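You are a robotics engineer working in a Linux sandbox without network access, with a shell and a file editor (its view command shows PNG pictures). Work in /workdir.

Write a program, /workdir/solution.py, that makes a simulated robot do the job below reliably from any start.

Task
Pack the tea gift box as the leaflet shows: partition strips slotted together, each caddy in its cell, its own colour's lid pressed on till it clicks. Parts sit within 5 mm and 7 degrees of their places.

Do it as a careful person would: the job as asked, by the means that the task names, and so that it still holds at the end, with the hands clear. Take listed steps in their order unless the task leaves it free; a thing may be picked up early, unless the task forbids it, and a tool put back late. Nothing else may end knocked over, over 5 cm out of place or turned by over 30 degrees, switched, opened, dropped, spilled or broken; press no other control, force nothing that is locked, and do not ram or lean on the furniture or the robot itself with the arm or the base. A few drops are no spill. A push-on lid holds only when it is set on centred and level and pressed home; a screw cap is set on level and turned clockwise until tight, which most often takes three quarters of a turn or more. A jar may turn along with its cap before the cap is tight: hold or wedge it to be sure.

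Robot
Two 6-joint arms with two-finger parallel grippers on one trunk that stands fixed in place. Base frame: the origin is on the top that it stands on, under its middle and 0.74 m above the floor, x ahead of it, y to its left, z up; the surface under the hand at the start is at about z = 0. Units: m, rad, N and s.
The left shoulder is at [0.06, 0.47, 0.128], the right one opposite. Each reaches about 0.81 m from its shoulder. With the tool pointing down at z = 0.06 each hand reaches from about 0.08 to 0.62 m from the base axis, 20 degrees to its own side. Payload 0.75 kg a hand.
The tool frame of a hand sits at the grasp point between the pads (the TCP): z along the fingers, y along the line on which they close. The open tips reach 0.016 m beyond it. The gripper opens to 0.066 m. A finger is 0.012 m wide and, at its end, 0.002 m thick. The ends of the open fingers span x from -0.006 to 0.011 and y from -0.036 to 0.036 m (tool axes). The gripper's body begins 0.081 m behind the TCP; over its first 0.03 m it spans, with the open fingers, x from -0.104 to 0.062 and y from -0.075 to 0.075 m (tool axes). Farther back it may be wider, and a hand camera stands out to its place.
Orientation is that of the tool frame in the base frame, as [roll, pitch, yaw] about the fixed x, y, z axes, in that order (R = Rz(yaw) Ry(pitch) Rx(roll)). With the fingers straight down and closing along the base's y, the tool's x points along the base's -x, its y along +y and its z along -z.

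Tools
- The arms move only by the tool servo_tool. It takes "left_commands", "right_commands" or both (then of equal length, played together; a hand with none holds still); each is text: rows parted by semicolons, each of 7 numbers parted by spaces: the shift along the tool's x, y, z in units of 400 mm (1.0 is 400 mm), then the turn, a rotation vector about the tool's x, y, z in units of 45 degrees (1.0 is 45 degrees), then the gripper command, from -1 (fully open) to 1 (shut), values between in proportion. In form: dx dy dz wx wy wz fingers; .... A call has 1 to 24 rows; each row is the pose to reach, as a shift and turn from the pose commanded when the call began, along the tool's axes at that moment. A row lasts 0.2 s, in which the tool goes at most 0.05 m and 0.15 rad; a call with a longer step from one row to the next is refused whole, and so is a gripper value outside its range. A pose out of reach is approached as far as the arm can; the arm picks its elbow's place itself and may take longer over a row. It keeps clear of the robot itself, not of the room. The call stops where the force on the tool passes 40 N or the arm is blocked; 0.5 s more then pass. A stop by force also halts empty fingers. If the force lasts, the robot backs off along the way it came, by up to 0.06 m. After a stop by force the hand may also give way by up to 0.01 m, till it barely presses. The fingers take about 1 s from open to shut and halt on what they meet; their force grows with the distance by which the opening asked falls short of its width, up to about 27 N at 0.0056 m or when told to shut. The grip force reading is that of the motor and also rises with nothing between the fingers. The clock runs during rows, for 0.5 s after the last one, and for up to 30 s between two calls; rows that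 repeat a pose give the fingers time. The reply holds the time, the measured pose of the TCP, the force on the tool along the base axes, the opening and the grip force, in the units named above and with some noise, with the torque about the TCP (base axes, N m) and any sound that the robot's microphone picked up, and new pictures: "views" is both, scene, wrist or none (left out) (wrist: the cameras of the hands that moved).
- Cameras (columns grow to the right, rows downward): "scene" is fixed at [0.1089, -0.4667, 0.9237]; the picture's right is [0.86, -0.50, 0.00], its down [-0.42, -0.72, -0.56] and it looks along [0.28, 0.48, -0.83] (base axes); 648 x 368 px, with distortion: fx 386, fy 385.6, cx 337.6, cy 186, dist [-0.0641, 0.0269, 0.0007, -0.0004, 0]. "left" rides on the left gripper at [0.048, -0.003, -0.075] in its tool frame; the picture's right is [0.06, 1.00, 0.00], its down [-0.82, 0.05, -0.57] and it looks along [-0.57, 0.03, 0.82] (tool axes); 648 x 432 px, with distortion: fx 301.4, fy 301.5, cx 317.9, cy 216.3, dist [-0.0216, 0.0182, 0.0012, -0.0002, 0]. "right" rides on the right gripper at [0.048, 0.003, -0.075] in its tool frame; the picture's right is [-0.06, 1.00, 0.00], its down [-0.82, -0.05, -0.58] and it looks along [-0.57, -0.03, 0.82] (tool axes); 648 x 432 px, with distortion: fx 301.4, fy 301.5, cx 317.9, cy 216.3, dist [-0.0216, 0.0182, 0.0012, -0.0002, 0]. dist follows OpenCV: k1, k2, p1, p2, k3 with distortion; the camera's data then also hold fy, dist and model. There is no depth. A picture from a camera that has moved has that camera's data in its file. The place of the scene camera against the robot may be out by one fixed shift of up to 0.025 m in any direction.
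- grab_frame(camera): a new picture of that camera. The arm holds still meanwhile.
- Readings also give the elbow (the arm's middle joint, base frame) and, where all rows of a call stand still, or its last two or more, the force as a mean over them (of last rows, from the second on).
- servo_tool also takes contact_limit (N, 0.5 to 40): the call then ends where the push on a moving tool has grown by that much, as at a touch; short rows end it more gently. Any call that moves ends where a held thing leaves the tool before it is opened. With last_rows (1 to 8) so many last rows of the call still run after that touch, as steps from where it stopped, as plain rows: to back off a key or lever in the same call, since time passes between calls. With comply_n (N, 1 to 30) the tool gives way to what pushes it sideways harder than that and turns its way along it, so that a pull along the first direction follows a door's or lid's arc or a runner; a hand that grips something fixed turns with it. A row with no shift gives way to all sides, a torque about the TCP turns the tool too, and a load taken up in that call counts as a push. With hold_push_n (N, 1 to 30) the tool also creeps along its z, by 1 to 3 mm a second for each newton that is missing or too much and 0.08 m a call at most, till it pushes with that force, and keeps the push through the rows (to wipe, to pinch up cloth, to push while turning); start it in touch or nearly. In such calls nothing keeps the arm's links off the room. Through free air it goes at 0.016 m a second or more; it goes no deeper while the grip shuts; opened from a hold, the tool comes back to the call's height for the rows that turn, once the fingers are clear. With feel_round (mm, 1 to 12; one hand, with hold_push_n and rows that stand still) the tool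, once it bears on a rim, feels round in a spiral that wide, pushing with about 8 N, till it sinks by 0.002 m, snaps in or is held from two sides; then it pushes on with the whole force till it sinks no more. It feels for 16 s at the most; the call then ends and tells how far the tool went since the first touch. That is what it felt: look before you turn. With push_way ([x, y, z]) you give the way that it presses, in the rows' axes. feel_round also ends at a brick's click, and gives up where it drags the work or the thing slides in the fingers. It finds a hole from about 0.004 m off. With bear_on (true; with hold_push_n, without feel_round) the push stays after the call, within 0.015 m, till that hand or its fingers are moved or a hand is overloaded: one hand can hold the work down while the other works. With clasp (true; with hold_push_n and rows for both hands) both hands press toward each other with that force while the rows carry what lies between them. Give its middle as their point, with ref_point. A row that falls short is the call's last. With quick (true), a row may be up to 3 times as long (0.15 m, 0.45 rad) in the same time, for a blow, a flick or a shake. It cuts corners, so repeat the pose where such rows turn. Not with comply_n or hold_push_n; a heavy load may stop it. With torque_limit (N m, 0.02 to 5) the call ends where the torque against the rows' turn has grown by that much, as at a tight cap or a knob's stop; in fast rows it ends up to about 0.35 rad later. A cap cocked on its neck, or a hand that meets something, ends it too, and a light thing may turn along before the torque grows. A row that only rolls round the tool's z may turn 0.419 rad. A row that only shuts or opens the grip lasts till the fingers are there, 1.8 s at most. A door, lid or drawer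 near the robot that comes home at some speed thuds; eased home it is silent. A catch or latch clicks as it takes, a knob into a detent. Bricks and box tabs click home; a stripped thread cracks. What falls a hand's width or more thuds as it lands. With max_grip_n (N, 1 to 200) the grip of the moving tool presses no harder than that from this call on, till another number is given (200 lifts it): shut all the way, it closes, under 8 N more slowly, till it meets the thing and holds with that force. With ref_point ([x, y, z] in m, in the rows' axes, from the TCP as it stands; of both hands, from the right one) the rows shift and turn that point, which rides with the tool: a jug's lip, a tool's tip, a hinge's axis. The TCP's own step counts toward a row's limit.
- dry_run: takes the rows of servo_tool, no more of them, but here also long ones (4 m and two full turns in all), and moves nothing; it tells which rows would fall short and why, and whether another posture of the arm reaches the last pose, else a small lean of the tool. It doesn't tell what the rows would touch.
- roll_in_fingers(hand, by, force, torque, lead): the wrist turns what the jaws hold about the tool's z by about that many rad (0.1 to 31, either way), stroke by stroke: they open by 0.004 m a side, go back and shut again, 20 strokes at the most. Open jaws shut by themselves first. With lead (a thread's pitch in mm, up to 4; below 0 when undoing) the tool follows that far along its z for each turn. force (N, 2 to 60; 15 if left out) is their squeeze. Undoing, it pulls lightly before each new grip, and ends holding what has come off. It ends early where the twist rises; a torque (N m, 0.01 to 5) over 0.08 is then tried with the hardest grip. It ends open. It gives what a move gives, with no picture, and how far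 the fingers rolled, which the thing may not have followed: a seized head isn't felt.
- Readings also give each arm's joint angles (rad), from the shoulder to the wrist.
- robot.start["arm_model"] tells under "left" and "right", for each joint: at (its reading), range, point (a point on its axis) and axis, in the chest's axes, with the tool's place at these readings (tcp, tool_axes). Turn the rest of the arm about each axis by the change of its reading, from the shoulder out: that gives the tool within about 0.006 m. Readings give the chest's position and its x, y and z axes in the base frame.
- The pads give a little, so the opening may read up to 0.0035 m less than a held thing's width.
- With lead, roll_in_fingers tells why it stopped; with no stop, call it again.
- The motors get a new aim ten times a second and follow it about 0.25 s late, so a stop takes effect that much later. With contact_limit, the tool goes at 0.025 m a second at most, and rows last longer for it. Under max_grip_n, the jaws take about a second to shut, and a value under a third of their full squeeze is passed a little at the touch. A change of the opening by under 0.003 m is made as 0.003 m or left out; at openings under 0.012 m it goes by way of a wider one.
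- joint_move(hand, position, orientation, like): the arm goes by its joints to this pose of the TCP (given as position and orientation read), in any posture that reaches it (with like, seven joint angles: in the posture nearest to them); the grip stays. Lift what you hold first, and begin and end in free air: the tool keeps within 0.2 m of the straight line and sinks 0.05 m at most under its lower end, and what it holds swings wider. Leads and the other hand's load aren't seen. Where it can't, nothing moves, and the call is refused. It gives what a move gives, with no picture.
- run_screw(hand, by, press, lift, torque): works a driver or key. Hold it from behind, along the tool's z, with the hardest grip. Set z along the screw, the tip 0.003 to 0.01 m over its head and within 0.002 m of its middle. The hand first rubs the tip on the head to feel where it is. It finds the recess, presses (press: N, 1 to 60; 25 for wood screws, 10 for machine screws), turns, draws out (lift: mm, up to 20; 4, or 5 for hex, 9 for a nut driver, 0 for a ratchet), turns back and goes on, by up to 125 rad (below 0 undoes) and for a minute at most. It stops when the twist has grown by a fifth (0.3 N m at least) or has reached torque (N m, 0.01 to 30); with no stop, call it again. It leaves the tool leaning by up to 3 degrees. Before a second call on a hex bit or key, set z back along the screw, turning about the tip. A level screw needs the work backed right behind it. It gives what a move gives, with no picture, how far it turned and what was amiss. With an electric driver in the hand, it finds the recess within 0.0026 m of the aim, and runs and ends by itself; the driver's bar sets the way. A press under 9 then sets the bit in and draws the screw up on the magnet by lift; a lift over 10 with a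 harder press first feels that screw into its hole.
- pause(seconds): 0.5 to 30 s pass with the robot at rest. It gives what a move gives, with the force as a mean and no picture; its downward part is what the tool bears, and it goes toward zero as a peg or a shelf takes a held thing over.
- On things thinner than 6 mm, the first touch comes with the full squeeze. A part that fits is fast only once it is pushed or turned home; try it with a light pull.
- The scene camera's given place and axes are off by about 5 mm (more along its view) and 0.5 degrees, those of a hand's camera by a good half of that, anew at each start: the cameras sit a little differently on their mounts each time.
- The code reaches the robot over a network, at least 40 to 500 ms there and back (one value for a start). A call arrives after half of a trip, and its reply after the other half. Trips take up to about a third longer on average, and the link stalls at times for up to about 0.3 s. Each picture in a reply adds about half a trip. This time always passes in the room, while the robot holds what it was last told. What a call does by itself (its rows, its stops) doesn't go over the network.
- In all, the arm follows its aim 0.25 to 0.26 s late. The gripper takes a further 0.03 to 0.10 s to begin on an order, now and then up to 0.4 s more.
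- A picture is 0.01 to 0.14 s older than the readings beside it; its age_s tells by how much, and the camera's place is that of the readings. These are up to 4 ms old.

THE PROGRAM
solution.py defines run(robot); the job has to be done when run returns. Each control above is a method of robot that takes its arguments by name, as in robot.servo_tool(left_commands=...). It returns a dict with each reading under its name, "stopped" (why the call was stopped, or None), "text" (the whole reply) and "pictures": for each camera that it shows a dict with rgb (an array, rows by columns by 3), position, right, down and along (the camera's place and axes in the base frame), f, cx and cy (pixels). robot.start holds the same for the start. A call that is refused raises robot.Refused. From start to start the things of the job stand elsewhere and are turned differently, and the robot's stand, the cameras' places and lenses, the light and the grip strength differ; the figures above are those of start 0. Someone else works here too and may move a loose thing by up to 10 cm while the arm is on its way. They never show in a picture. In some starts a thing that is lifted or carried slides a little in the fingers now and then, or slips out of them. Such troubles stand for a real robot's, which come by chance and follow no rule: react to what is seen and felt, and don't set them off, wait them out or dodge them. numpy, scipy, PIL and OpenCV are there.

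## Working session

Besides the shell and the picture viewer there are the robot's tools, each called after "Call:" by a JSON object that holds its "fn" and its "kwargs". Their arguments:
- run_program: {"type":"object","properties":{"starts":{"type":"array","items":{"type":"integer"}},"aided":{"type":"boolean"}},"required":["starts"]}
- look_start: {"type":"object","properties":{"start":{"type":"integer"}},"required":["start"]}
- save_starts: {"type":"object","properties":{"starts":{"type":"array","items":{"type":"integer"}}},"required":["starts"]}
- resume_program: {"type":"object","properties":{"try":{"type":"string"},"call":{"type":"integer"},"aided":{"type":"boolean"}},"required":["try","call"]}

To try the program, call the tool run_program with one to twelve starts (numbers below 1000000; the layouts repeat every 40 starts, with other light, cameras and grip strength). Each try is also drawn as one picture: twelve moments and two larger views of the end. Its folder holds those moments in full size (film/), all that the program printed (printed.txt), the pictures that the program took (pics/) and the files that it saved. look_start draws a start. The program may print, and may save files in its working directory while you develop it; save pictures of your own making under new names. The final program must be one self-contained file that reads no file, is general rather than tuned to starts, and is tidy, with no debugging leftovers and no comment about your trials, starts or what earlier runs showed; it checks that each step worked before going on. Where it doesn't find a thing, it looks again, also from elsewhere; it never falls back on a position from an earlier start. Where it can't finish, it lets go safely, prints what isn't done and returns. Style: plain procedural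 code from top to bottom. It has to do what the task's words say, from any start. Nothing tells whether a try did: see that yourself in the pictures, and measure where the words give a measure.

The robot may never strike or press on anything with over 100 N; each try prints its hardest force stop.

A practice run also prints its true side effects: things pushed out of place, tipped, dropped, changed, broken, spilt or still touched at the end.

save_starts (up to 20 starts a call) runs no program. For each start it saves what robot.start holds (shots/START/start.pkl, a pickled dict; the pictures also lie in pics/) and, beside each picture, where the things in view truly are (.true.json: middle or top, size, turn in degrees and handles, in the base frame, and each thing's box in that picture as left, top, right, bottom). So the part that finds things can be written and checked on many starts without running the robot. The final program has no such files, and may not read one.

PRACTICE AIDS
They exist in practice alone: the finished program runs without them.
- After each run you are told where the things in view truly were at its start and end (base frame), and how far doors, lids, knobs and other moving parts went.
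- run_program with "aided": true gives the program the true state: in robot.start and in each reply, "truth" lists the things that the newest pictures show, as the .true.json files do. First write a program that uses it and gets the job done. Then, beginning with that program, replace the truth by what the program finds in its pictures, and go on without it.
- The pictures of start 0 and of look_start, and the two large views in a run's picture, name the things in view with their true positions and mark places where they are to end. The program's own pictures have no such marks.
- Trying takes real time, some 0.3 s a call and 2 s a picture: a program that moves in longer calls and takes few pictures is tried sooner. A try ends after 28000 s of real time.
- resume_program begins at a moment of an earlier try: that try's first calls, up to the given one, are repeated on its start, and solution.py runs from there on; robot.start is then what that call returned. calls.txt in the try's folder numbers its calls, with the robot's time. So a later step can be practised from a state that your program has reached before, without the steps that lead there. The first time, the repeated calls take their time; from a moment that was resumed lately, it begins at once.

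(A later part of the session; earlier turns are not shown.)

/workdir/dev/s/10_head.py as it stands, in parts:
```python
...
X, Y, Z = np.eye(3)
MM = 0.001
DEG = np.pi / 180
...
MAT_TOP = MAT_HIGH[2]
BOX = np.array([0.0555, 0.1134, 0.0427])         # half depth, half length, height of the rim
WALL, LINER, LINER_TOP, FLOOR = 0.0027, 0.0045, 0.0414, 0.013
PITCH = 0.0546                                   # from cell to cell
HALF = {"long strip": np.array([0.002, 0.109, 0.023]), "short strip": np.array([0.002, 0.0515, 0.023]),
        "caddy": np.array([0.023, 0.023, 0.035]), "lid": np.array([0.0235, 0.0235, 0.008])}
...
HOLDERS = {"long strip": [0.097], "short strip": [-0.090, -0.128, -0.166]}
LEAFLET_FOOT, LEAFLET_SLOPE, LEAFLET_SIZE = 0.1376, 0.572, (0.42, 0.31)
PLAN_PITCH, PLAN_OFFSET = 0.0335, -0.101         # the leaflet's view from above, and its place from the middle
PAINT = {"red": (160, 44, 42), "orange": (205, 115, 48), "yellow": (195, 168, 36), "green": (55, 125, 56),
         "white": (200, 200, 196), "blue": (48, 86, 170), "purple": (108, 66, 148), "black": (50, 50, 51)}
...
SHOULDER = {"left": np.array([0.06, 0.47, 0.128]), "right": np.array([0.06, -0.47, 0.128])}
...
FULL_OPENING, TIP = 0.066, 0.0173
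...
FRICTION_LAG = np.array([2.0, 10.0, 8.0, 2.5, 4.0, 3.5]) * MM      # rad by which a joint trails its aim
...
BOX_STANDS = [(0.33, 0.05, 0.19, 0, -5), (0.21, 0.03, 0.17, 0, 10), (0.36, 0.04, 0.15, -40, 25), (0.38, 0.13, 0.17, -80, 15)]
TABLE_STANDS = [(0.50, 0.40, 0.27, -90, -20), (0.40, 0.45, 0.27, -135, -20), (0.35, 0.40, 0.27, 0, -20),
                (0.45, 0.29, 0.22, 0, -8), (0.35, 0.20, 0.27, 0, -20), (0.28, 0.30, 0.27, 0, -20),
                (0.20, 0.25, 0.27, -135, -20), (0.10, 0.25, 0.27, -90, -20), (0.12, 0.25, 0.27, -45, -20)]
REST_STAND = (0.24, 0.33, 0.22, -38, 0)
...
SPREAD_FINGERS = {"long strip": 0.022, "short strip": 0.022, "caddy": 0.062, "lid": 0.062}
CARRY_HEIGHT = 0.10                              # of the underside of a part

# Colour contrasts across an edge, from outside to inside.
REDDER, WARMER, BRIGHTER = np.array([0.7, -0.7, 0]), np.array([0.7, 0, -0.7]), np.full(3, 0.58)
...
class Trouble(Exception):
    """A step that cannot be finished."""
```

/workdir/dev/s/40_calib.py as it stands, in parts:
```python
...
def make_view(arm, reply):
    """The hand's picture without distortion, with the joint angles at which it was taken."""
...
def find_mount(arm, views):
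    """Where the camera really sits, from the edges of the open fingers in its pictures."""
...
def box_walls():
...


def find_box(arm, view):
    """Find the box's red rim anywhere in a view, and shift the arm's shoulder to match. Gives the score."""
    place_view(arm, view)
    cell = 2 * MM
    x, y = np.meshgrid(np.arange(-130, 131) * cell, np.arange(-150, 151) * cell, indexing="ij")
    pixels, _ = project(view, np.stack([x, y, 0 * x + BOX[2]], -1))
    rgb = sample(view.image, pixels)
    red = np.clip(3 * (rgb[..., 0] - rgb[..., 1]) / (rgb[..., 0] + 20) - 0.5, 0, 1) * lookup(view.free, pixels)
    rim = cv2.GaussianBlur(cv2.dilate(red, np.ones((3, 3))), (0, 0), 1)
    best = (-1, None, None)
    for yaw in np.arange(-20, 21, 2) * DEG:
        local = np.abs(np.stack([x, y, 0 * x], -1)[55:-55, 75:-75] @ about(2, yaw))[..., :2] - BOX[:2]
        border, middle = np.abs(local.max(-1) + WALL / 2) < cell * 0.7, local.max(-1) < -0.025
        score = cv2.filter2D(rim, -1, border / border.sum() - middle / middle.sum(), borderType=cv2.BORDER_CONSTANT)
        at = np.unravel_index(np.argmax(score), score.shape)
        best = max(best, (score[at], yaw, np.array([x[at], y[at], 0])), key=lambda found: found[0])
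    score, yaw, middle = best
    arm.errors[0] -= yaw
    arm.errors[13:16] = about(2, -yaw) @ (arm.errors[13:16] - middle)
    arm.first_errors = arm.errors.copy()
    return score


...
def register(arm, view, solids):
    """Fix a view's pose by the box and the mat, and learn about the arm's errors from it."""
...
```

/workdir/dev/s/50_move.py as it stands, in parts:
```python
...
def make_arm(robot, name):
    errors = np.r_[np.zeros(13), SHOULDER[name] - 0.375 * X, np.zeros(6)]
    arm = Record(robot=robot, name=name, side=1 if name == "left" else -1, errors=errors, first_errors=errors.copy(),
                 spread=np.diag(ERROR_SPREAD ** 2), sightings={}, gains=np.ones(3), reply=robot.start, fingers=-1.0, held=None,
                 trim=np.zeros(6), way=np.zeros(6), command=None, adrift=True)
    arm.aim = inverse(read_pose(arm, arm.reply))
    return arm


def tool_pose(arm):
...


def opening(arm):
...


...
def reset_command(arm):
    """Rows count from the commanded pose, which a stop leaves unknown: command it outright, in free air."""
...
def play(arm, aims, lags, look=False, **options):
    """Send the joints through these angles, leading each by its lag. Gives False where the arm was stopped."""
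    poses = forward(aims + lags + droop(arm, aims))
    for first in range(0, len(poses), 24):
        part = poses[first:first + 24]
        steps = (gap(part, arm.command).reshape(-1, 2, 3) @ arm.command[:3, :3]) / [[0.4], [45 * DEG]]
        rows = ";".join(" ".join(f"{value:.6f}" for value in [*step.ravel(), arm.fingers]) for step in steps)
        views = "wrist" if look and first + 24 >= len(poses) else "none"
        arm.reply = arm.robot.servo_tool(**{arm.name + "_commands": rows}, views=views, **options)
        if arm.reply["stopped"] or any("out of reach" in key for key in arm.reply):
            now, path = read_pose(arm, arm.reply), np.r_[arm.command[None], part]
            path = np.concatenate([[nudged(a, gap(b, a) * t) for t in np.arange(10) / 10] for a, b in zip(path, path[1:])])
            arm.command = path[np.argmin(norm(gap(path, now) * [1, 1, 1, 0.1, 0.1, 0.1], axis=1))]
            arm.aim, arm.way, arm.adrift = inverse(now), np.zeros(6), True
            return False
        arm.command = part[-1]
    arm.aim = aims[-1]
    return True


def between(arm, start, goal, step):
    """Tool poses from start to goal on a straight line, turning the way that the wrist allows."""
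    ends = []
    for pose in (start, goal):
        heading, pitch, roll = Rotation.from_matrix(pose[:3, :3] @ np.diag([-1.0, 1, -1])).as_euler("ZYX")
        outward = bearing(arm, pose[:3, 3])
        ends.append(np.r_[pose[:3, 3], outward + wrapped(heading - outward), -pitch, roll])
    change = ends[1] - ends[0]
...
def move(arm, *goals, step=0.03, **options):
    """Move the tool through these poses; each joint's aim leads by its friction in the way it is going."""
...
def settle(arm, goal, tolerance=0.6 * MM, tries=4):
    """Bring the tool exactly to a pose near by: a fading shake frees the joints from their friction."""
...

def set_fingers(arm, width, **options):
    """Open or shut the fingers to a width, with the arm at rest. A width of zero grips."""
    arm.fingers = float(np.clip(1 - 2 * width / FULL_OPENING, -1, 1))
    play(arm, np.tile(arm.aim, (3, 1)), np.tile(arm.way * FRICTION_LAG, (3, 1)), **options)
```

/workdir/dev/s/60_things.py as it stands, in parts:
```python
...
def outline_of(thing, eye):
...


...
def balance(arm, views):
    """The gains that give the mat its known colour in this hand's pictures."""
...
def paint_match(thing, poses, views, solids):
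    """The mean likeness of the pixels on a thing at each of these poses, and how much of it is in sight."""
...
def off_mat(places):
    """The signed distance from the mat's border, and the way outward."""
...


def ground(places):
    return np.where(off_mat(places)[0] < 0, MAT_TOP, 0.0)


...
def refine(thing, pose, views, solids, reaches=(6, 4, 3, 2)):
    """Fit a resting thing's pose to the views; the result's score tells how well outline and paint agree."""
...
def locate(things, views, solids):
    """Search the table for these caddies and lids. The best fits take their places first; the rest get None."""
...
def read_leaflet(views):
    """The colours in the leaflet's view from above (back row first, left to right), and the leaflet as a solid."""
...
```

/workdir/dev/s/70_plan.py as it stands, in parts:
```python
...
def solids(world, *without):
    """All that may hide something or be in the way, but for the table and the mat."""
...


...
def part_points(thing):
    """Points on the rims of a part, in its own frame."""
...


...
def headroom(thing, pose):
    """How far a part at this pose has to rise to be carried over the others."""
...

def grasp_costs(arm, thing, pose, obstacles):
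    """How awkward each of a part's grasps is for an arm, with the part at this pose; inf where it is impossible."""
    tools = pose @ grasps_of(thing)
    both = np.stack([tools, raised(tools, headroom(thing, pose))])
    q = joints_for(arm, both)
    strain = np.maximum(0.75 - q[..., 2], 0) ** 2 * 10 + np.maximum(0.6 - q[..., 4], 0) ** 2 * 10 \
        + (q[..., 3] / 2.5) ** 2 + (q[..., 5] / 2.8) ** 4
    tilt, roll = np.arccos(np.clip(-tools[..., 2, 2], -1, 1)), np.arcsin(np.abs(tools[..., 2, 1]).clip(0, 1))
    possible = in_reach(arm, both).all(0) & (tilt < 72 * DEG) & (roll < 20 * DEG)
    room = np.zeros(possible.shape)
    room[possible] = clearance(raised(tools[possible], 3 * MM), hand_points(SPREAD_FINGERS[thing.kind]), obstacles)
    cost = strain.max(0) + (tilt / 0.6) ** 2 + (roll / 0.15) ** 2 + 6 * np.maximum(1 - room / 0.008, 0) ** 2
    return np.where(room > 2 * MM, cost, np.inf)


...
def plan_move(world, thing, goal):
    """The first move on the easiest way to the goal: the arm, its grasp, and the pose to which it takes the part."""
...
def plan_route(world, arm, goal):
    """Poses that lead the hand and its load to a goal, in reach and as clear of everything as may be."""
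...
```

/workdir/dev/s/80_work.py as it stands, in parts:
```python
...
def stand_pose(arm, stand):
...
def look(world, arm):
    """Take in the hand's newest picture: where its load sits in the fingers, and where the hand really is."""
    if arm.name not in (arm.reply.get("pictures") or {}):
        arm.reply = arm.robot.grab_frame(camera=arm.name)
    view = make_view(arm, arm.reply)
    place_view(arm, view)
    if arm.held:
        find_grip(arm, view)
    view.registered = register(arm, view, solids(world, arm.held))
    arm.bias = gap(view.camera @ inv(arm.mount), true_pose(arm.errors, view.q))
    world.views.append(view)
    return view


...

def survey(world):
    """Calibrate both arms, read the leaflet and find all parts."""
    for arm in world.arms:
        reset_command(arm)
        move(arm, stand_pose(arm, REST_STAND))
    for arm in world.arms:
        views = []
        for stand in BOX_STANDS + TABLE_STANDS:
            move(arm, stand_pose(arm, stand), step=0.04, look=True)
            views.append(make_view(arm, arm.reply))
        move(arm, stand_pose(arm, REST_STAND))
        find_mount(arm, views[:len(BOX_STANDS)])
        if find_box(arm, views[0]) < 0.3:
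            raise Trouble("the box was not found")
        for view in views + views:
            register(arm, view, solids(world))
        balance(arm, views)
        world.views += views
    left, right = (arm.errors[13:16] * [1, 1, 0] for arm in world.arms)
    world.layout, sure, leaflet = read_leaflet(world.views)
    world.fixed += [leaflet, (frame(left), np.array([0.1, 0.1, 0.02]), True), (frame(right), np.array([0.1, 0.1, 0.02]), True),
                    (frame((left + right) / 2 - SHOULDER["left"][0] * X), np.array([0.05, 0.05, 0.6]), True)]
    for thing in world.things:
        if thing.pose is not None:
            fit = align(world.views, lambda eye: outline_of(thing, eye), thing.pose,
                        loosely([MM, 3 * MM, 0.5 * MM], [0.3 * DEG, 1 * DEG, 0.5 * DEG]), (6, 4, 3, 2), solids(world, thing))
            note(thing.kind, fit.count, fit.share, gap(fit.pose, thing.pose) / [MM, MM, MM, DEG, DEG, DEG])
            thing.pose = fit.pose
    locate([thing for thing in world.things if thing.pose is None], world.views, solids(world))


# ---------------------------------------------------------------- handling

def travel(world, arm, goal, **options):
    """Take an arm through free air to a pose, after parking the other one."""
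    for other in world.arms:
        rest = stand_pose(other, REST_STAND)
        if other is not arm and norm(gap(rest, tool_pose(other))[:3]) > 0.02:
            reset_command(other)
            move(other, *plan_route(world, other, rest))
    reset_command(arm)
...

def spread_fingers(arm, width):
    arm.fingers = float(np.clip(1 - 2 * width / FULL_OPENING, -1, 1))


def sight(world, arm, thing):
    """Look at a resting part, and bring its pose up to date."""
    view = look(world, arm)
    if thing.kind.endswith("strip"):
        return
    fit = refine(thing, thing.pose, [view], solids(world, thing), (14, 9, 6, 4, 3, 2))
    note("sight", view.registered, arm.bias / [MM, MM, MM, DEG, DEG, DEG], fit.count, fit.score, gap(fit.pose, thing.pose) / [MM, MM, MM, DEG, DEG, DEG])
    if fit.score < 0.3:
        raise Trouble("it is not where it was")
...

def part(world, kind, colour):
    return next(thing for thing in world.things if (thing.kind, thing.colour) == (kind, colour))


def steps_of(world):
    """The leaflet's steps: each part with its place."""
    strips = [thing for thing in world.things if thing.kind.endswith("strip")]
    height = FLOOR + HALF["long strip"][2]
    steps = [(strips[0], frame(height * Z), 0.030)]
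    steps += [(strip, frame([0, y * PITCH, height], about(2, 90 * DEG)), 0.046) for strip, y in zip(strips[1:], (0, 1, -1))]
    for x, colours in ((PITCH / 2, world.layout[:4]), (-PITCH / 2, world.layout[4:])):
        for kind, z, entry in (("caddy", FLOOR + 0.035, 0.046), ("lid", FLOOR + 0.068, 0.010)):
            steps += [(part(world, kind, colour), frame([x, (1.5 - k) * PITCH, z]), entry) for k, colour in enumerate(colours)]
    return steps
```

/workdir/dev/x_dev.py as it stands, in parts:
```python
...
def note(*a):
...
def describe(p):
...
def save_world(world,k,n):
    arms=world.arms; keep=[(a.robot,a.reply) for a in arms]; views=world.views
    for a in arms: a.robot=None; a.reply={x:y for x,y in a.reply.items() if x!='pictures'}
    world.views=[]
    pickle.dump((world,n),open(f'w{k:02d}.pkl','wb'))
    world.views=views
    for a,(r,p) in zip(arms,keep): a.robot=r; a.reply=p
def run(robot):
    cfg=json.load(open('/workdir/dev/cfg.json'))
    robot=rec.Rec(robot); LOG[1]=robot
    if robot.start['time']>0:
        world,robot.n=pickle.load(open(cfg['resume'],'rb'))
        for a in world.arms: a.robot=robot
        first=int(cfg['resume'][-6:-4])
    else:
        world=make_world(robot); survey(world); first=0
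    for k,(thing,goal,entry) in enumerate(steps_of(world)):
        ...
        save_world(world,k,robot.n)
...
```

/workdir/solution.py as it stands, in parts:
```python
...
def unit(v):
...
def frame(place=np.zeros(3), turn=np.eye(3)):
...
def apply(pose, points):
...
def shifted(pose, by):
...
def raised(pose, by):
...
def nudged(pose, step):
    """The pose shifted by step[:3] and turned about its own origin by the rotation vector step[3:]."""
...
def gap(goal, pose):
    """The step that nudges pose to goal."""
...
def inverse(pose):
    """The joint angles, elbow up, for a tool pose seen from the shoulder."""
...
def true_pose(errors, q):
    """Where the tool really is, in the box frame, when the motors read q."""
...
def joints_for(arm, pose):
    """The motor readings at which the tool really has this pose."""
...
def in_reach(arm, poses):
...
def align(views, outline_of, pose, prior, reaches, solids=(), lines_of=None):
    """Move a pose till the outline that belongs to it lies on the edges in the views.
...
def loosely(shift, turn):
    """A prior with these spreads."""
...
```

View /workdir/tmp/a.png

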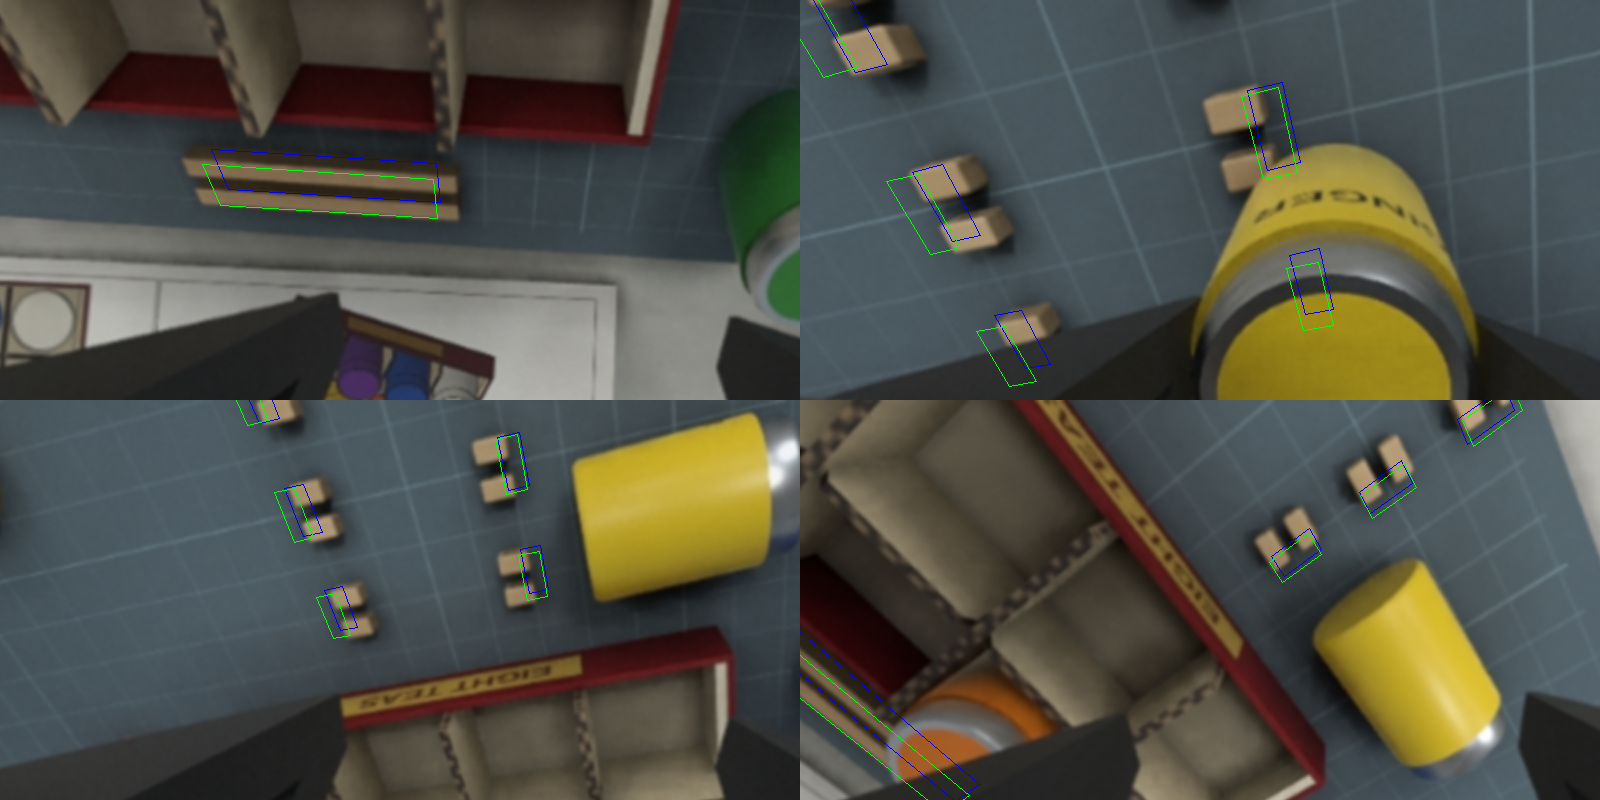

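```bash
cd /workdir/dev; python - <<'EOF'
s=open('s/10_head.py').read()
s=s.replace("0.0027, 0.0045, 0.0414, 0.013","0.0027, 0.0045, 0.0414, 0.0124")
s=s.replace('''LEAFLET_FOOT, LEAFLET_SLOPE, L''','''LID_SEAT = 0.033                                 # from a caddy's middle to that of its lid
LEAFLET_FOOT, LEAFLET_SLOPE, L''')
open('s/10_head.py','w').write(s)

s=open('s/40_calib.py').read()
s=s.replace('''def find_box(''','''def holder_blocks():
    return [(frame([x, 0, 0.014]), np.array([0.009, 0.05, 0.006]), False) for x in HOLDERS["long strip"]] + \\
           [(frame([x, y, 0.014]), np.array([0.009, 0.005, 0.006]), False) for x in HOLDERS["short strip"] for y in (-0.036, 0.036)]


def find_box(''')
open('s/40_calib.py','w').write(s)

s=open('s/50_move.py').read()
s=s.replace('''            arm.aim, arm.way, arm.adrift = inverse(now), np.zeros(6), True
            return False
        arm.command = part[-1]
    arm.aim = aims[-1]
    return True
''','''            arm.aim, arm.way, arm.adrift = inverse(now), np.zeros(6), True
            note("STOP", arm.reply["stopped"], [key for key in arm.reply if "reach" in key])
            check_load(arm)
            return False
        arm.command, arm.aim = part[-1], aims[first + len(part) - 1]
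        check_load(arm)
    return True


def check_load(arm):
    if arm.held and opening(arm) < HALF[arm.held.kind][0] * 0.8:
        arm.held.pose, arm.held.last_seen, arm.held = None, (tool_pose(arm) @ arm.grip)[:3, 3], None
        raise Trouble("it slipped out of the fingers")
''')
s=s.replace("trim=np.zeros(6), way","trim=np.zeros(6), bias=np.zeros(6), way")
a=s.index('def set_fingers')
s=s[:a]+'''def spread_fingers(arm, width):
    """Let the fingers go to a width along with the next move. A width of zero grips."""
    arm.fingers = float(np.clip(1 - 2 * width / FULL_OPENING, -1, 1))


def set_fingers(arm, width):
    """Open or shut the fingers with the arm at rest."""
    spread_fingers(arm, width)
    play(arm, np.tile(arm.aim, (3, 1)), np.tile(arm.way * FRICTION_LAG, (3, 1)))


'''
open('s/50_move.py','w').write(s)

s=open('s/60_things.py').read()
s=s.replace('''    return np.where(off_mat(places)[0] < 0, MAT_TOP, 0.0)
''','''    return np.select([in_box(places), off_mat(places)[0] < 0], [FLOOR, MAT_TOP], 0.0)
''').replace('''def ground(''','''def in_box(places):
    return np.all(np.abs(places[..., :2]) < BOX[:2], axis=-1)


def ground(''')
open('s/60_things.py','w').write(s)

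s=open('s/70_plan.py').read()
s=s.replace('''def grasp_costs(''','''def viewpoint(tool, lift):
    """A tool pose raised, and drawn back as far as it leans, so that its camera still sees what it points at."""
    return shifted(tool, lift * (Z + np.maximum(-tool[..., 2:, 0][..., :1], 0) * unit(tool[..., :3, 0] * [1, 1, 0])))


def grasp_costs(''')
s=s.replace("np.maximum(-tool[..., 2:, 0][..., :1], 0)","np.maximum(-tool[..., 2, :1], 0)")
s=s.replace('''    both = np.stack([tools, raised(tools, headroom(thing, pose))])
    q = joints_for(arm, both)''','''    stops = np.stack([tools, raised(tools, headroom(thing, pose)), viewpoint(tools, VIEW_HEIGHT)])
    q = joints_for(arm, stops)''').replace("in_reach(arm, both)","in_reach(arm, stops)")
open('s/70_plan.py','w').write(s)
s=open('s/10_head.py').read()
s=s.replace('''CARRY_HEIGHT = 0.10                              # of the underside of a part
''','''CARRY_HEIGHT = 0.10                              # of the underside of a part
VIEW_HEIGHT = 0.085                              # of the hand over its grasp, to look at a part
''')
open('s/10_head.py','w').write(s)

s=open('s/80_work.py').read()
a=s.index('def survey(')
s=s[:a]+'''def survey(world):
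    """Calibrate both arms, read the leaflet and find all parts."""
    for arm in world.arms:
        reset_command(arm)
        move(arm, stand_pose(arm, REST_STAND))
    seen = []
    for arm in world.arms:
        views = []
        for stand in BOX_STANDS + TABLE_STANDS:
            move(arm, stand_pose(arm, stand), step=0.04, look=True)
            views.append(make_view(arm, arm.reply))
        move(arm, stand_pose(arm, REST_STAND))
        find_mount(arm, views[:len(BOX_STANDS)])
        if find_box(arm, views[0]) < 0.3:
            raise Trouble("the box was not found")
        for view in views + views:
            register(arm, view, solids(world))
        balance(arm, views)
        seen += views
    left, right = (arm.errors[13:16] * [1, 1, 0] for arm in world.arms)
    world.layout, sure, leaflet = read_leaflet(seen)
    world.fixed += [leaflet, (frame(left), np.array([0.1, 0.1, 0.02]), True), (frame(right), np.array([0.1, 0.1, 0.02]), True),
                    (frame((left + right) / 2 - SHOULDER["left"][0] * X), np.array([0.05, 0.05, 0.6]), True)]
    for thing in world.things:
        if thing.pose is not None:
            fit = align(seen, lambda eye: outline_of(thing, eye), thing.pose,
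                        loosely([MM, 3 * MM, 0.2 * MM], [0.1 * DEG, 0.5 * DEG, 0.5 * DEG]), (6, 4, 3, 2), solids(world, thing))
            note(thing.kind, fit.count, fit.share, gap(fit.pose, thing.pose) / [MM, MM, MM, DEG, DEG, DEG])
            thing.pose = fit.pose
    locate([thing for thing in world.things if thing.pose is None], seen, solids(world))
    note("found", [(t.kind[0] + t.colour, round(float(t.score), 2) if t.pose is not None else None) for t in world.things[4:]])


def review(world, things, views):
    """Bring resting parts' poses up to date where the views show them; a part that has gone gets None."""
    for thing in things:
        fit = refine(thing, thing.pose, views, solids(world, thing), (9, 6, 4, 3, 2))
        if fit.score > 0.4 and norm(gap(fit.pose, thing.pose)[:3]) > 3 * MM:
            note("moved", thing.kind, thing.colour, fit.score, gap(fit.pose, thing.pose) / [MM, MM, MM, DEG, DEG, DEG])
            thing.pose = fit.pose
        elif fit.score < 0.15 and fit.count > 45 and paint_match(thing, thing.pose[None], views, solids(world, thing))[1] > 0.7:
            note("gone", thing.kind, thing.colour, fit.score, fit.count)
            thing.pose, thing.last_seen = None, thing.pose[:3, 3]


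def loose_parts(world):
    return [thing for thing in world.things if thing.pose is not None and not thing.done and not thing.kind.endswith("strip")]


def search_for(world, thing):
    """Look for a part, first around where it was last seen, then over the whole table."""
    if thing.kind.endswith("strip"):
        raise Hopeless("it has fallen")
    views = []
    for arm in sorted(world.arms, key=lambda arm: norm(arm.errors[13:16] - thing.last_seen)):
        spread_fingers(arm, FULL_OPENING)
        stands = [stand_pose(arm, stand) for stand in BOX_STANDS + TABLE_STANDS]
        stands.sort(key=lambda pose: norm((pose[:3, 3] + pose[:3, 2] * pose[2, 3] - thing.last_seen)[:2]))
        for count, stand in enumerate(stands, 1):
            travel(world, arm, stand, look=True)
            views.append(look(world, arm))
            if count in (4, 8, len(stands)):
                review(world, loose_parts(world), views)
                missing = [other for other in world.things if other.pose is None]
                locate(missing, views, solids(world))
                note("search", [(t.kind, t.colour, (t.score, t.pose[:3, 3] / MM, t.pose[:3, 2]) if t.pose is not None else None) for t in missing])
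                if thing.pose is not None and (thing.score > 0.5 or count > 4):
                    return
                thing.pose = None
    raise Trouble("it was not found")


# ---------------------------------------------------------------- handling

def travel(world, arm, goal, **options):
    """Take an arm through free air to a pose, after parking the other one."""
    for other in world.arms:
        rest = stand_pose(other, REST_STAND)
        if other is not arm and norm(gap(rest, tool_pose(other))[:3]) > 0.02:
            reset_command(other)
            move(other, *plan_route(world, other, rest))
    reset_command(arm)
    if not move(arm, *plan_route(world, arm, goal), step=0.025 if arm.held else 0.035, **options):
        raise Trouble("the arm was stopped on its way")


def rise(arm, height, step=0.01, **options):
    move(arm, raised(true_pose(arm.errors, arm.aim), height), step=step, **options)


def aimed(arm, pose):
    """The pose to ask for, given how far the hand was last seen to be from where it was thought to be."""
    return nudged(pose, -arm.bias)


def descend(arm, goal, force=12):
    """Go down to a pose slowly, till something pushes back. Gives how far above it the tool has stayed."""
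    rise(arm, -3 * MM)
    aim = goal
    for _ in range(3):
        free = move(arm, aim, step=0.005, contact_limit=force)
        short = tool_pose(arm)[2, 3] - goal[2, 3]
        if not free or short < 1.2 * MM:
            break
        aim = raised(aim, -min(short, 4 * MM))
    note("down", gap(goal, tool_pose(arm)) / [MM, MM, MM, DEG, DEG, DEG], arm.reply[arm.name + "_contact_force"], _)
    return short


def sight(world, arm, thing):
    """Look at a resting part and bring its pose up to date. Gives the view."""
    view = look(world, arm)
    if thing.kind.endswith("strip"):
        return view
    fit = refine(thing, thing.pose, [view], solids(world, thing), (14, 9, 6, 4, 3, 2))
    note("sight", view.registered, arm.bias[:3] / MM, fit.count, fit.score, gap(fit.pose, thing.pose) / [MM, MM, MM, DEG, DEG, DEG])
    if fit.score < 0.25:
        thing.pose, thing.last_seen = None, thing.pose[:3, 3]
        raise Trouble("it is not where it was")
    thing.pose = fit.pose
    return view


def pick(world, arm, thing, grasp, wary):
    """Take a part and lift it."""
    planned = thing.pose
    spread_fingers(arm, SPREAD_FINGERS[thing.kind] if thing.kind.endswith("strip") else FULL_OPENING)
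    travel(world, arm, viewpoint(thing.pose @ grasp, VIEW_HEIGHT), look=True)
    view = sight(world, arm, thing)
    near = [other for other in loose_parts(world) if other is not thing and norm(gap(other.pose, planned)[:3]) < 0.11]
    review(world, near if wary else [], [view])
    if any(other.pose is None for other in near) or norm(gap(thing.pose, planned) * [1, 1, 1, 0.04, 0.04, 0]) > 0.007:
        raise Trouble("something has been moved")
    spread_fingers(arm, SPREAD_FINGERS[thing.kind])
    above = apply(thing.pose, part_points(thing))[:, 2].max() + 0.010 - (thing.pose @ grasp @ frame(TIP * Z))[2, 3]
    move(arm, aimed(arm, raised(thing.pose @ grasp, above)), step=0.02, look=True)
    sight(world, arm, thing)
    settle(arm, aimed(arm, raised(thing.pose @ grasp, above)))
    if descend(arm, aimed(arm, thing.pose @ grasp)) > 4 * MM:
        raise Trouble("the fingers met something")
    set_fingers(arm, 0)
    note("width", opening(arm), arm.reply[arm.name + "_gripper_force"])
    if abs(opening(arm) + MM - 2 * HALF[thing.kind][0]) > min(4 * MM, HALF[thing.kind][0]):
        raise Trouble("the fingers missed it")
    arm.held, arm.grip = thing, inv(nudged(tool_pose(arm), arm.bias)) @ thing.pose
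    rise(arm, headroom(thing, thing.pose), 0.012)


def put(world, arm, goal, entry=0.0, caddy=None):
    """Set the held part down at a pose; from entry above it, it may touch something. A lid is pressed on its caddy."""
    thing = arm.held
    travel(world, arm, raised(goal @ inv(arm.grip), headroom(thing, goal)))
    for _ in range(3):
        move(arm, aimed(arm, raised(goal, entry + 0.010) @ inv(arm.grip)), step=0.015, look=True)
        view = look(world, arm)
        note("put", view.registered, arm.bias / [MM, MM, MM, DEG, DEG, DEG])
        if caddy:
            fit = refine(caddy, caddy.pose, [view], solids(world, caddy, thing))
            note("caddy", fit.count, fit.score, gap(fit.pose, caddy.pose) / [MM, MM, MM, DEG, DEG, DEG])
            if fit.score > 0.3:
                caddy.pose = fit.pose
            goal = frame([*apply(caddy.pose, LID_SEAT * Z[None])[0, :2], goal[2, 3]], goal[:3, :3])
        settle(arm, aimed(arm, raised(goal, entry + 0.007) @ inv(arm.grip)))
        short = descend(arm, aimed(arm, goal @ inv(arm.grip)))
        if caddy:
            for depth in (0.004, 0.004, 0.004):
                rise(arm, -depth, 0.002)
                note("press", [(k, v) for k, v in arm.reply.items() if k.split("_")[0].split(" ")[0] not in ("left", "right", "chest", "text", "time", "truth", "pictures")], gap(aimed(arm, goal @ inv(arm.grip)), tool_pose(arm)) / [MM, MM, MM, DEG, DEG, DEG], arm.reply[arm.name + "_contact_force"])
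            move(arm, tool_pose(arm), step=0.005)
            break
        if short < 4 * MM:
            break
        rise(arm, entry + 0.012 - short)
        reset_command(arm)
    else:
        raise Trouble("it does not go in")
    let_go(world, arm)
    thing.pose = goal
    spread_fingers(arm, FULL_OPENING)
    reset_command(arm)
    move(arm, viewpoint(goal @ inv(arm.grip), VIEW_HEIGHT), step=0.02, look=True)
    sight(world, arm, thing)


def let_go(world, arm):
    """Open the fingers a little and draw them up."""
    thing, arm.held = arm.held, None
    thing.pose = nudged(tool_pose(arm), arm.bias) @ arm.grip
    set_fingers(arm, 2 * HALF[thing.kind][0] + 0.010)
    rise(arm, 0.03, 0.008)


def clear_hands(world, source):
    """After trouble: take a part that is still held back to where it came from, and lift the hands clear."""
    for arm in world.arms:
        if arm.held:
            rise(arm, headroom(arm.held, tool_pose(arm) @ arm.grip))
            put(world, arm, source)
        elif tool_pose(arm)[2, 3] < 0.12:
            set_fingers(arm, max(opening(arm), 0.012) + 0.008)
            rise(arm, 0.13 - tool_pose(arm)[2, 3])


def in_place(thing, goal):
    miss = gap(goal, thing.pose)
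    return norm(miss[:3]) < 0.0045 and thing.pose[2, 2] > np.cos(5 * DEG)


def bring(world, thing, goal, entry):
    """Bring a part to its goal, by way of other places where one hand cannot do it in one go."""
    troubles, source = 0, None
    for _ in range(14):
        try:
            for other in world.things:
                if other.pose is None and (other is thing or other.searches < 2):
                    other.searches += 1
                    search_for(world, other)
            caddy = part(world, "caddy", thing.colour) if thing.kind == "lid" else None
            if in_place(thing, goal):
                thing.done = True
                return
            source = thing.pose
            arm, grasp, stop, final = plan_move(world, thing, goal)
            note("plan", thing.kind, thing.colour, arm.name, final, describe(thing.pose @ grasp), describe(stop @ grasp))
            pick(world, arm, thing, grasp, wary=troubles == 0)
            put(world, arm, stop, *((entry, caddy) if final else ()))
        except Trouble as trouble:
            print(f"{thing.colour} {thing.kind}: {trouble}")
            note("TROUBLE", trouble)
            troubles += 1
            clear_hands(world, source)
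            if troubles > 4:
                break
    raise Hopeless("too many tries")


def make_world(robot):
    strips = [(kind, "card", frame([x, 0, MAT_TOP + HALF[kind][2]])) for kind in HOLDERS for x in HOLDERS[kind]]
    rounds = [(kind, colour, None) for kind in ("caddy", "lid") for colour in PAINT]
    things = [Record(kind=kind, colour=colour, pose=pose, last_seen=np.zeros(3), searches=0, done=False)
              for kind, colour, pose in strips + rounds]
    return Record(arms=[make_arm(robot, name) for name in SHOULDER], things=things, fixed=box_walls() + holder_blocks())


'''+s[s.index('def part(world'):]
s=s.replace("    world.views.append(view)\n","").replace('("lid", FLOOR + 0.068, 0.010)','("lid", FLOOR + 0.035 + LID_SEAT, 0.010)')
open('s/80_work.py','w').write(s)
s=open('s/10_head.py').read()
s=s.replace('''    """A step that cannot be finished."""
''','''    """Something went wrong that another try may mend."""


class Hopeless(Exception):
    """A step cannot be finished."""
''')
open('s/10_head.py','w').write(s)
s=open('x_dev.py').read()
s=s.replace("; views=world.views","").replace("    world.views=[]\n","").replace("    world.views=views\n","")
s=s.replace("        first=int(","""        for k,t in enumerate(world.things):
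            for a,b in dict(last_seen=np.zeros(3),searches=0,done=k<4).items(): vars(t).setdefault(a,b)
        if len(world.fixed)<10: world.fixed+=holder_blocks()
        first=int(""")
open('x_dev.py','w').write(s)
EOF
python build.py x_dev; python -m pyflakes /workdir/solution.py 2>&1 | head
```

```text
python3.13: No module named pyflakes
```

Call:
{"fn": "resume_program", "kwargs": {"try": "013_start0", "call": 117, "aided": true}}

```text
start 0: the program crashed; ended at 1483 s after 571 calls; force stops 0; side effects: none; picture: runs/015_start0/film.png
truly, at the start (base frame, m): long partition strip middle [0.497, -0.05, 0.031], turned -90.0 degrees; short partition strip middle [0.234, -0.05, 0.031], turned -90.0 degrees; short partition strip middle [0.272, -0.05, 0.031], turned -90.0 degrees; short partition strip middle [0.31, -0.05, 0.031], turned -90.0 degrees; tea caddy middle [0.546, 0.212, 0.039], turned 67.0 degrees; tea caddy middle [0.25, 0.132, 0.043], turned 33.0 degrees; tea caddy middle [0.396, 0.265, 0.043], turned -111.0 degrees; tea caddy middle [0.474, 0.118, 0.043], turned -110.0 degrees; tea caddy middle [0.479, 0.288, 0.043], turned 65.0 degrees; tea caddy middle [0.372, 0.12, 0.043], turned -78.0 degrees; tea caddy middle [0.245, 0.289, 0.043], turned 71.0 degrees; tea caddy middle [0.166, 0.366, 0.035], turned 159.0 degrees; red caddy lid middle [0.372, -0.22, 0.016], turned -90.0 degrees; orange caddy lid middle [0.257, -0.301, 0.016], turned 14.0 degrees; green caddy lid middle [0.462, -0.387, 0.016], turned -55.0 degrees; white caddy lid middle [0.16, -0.168, 0.008], turned 2.0 degrees
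truly, at the end (base frame, m): long partition strip middle [0.406, -0.044, 0.035], turned -89.0 degrees; short partition strip middle [0.407, -0.098, 0.035], turned -180.0 degrees; short partition strip middle [0.405, 0.009, 0.035], turned 2.0 degrees; short partition strip middle [0.407, -0.044, 0.035], turned -174.0 degrees; tea caddy middle [0.432, 0.038, 0.047], turned 83.0 degrees; tea caddy middle [0.434, -0.015, 0.047], turned 66.0 degrees; tea caddy middle [0.434, -0.067, 0.047], turned 13.0 degrees; tea caddy middle [0.435, -0.126, 0.047], turned -52.0 degrees; tea caddy middle [0.479, 0.289, 0.043], turned 65.0 degrees; tea caddy middle [0.371, 0.115, 0.043], turned -77.0 degrees; tea caddy middle [0.245, 0.289, 0.043], turned 71.0 degrees; tea caddy middle [0.166, 0.366, 0.035], turned 159.0 degrees; red caddy lid middle [0.432, 0.038, 0.079], turned -98.0 degrees; orange caddy lid middle [0.434, -0.016, 0.079], turned 16.0 degrees; yellow caddy lid middle [0.434, -0.068, 0.079], turned -173.0 degrees; green caddy lid middle [0.463, -0.386, 0.016], turned -55.0 degrees
red caddy: the fingers met something
yellow caddy: it slipped out of the fingers
Traceback (most recent call last):
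  File "solution.py", line 1345, in run
    bring(world,thing,goal,entry)
    ~~~~~^^^^^^^^^^^^^^^^^^^^^^^^
  File "solution.py", line 1284, in bring
    raise Hopeless("too many tries")
<run_path>.Hopeless: too many tries
```

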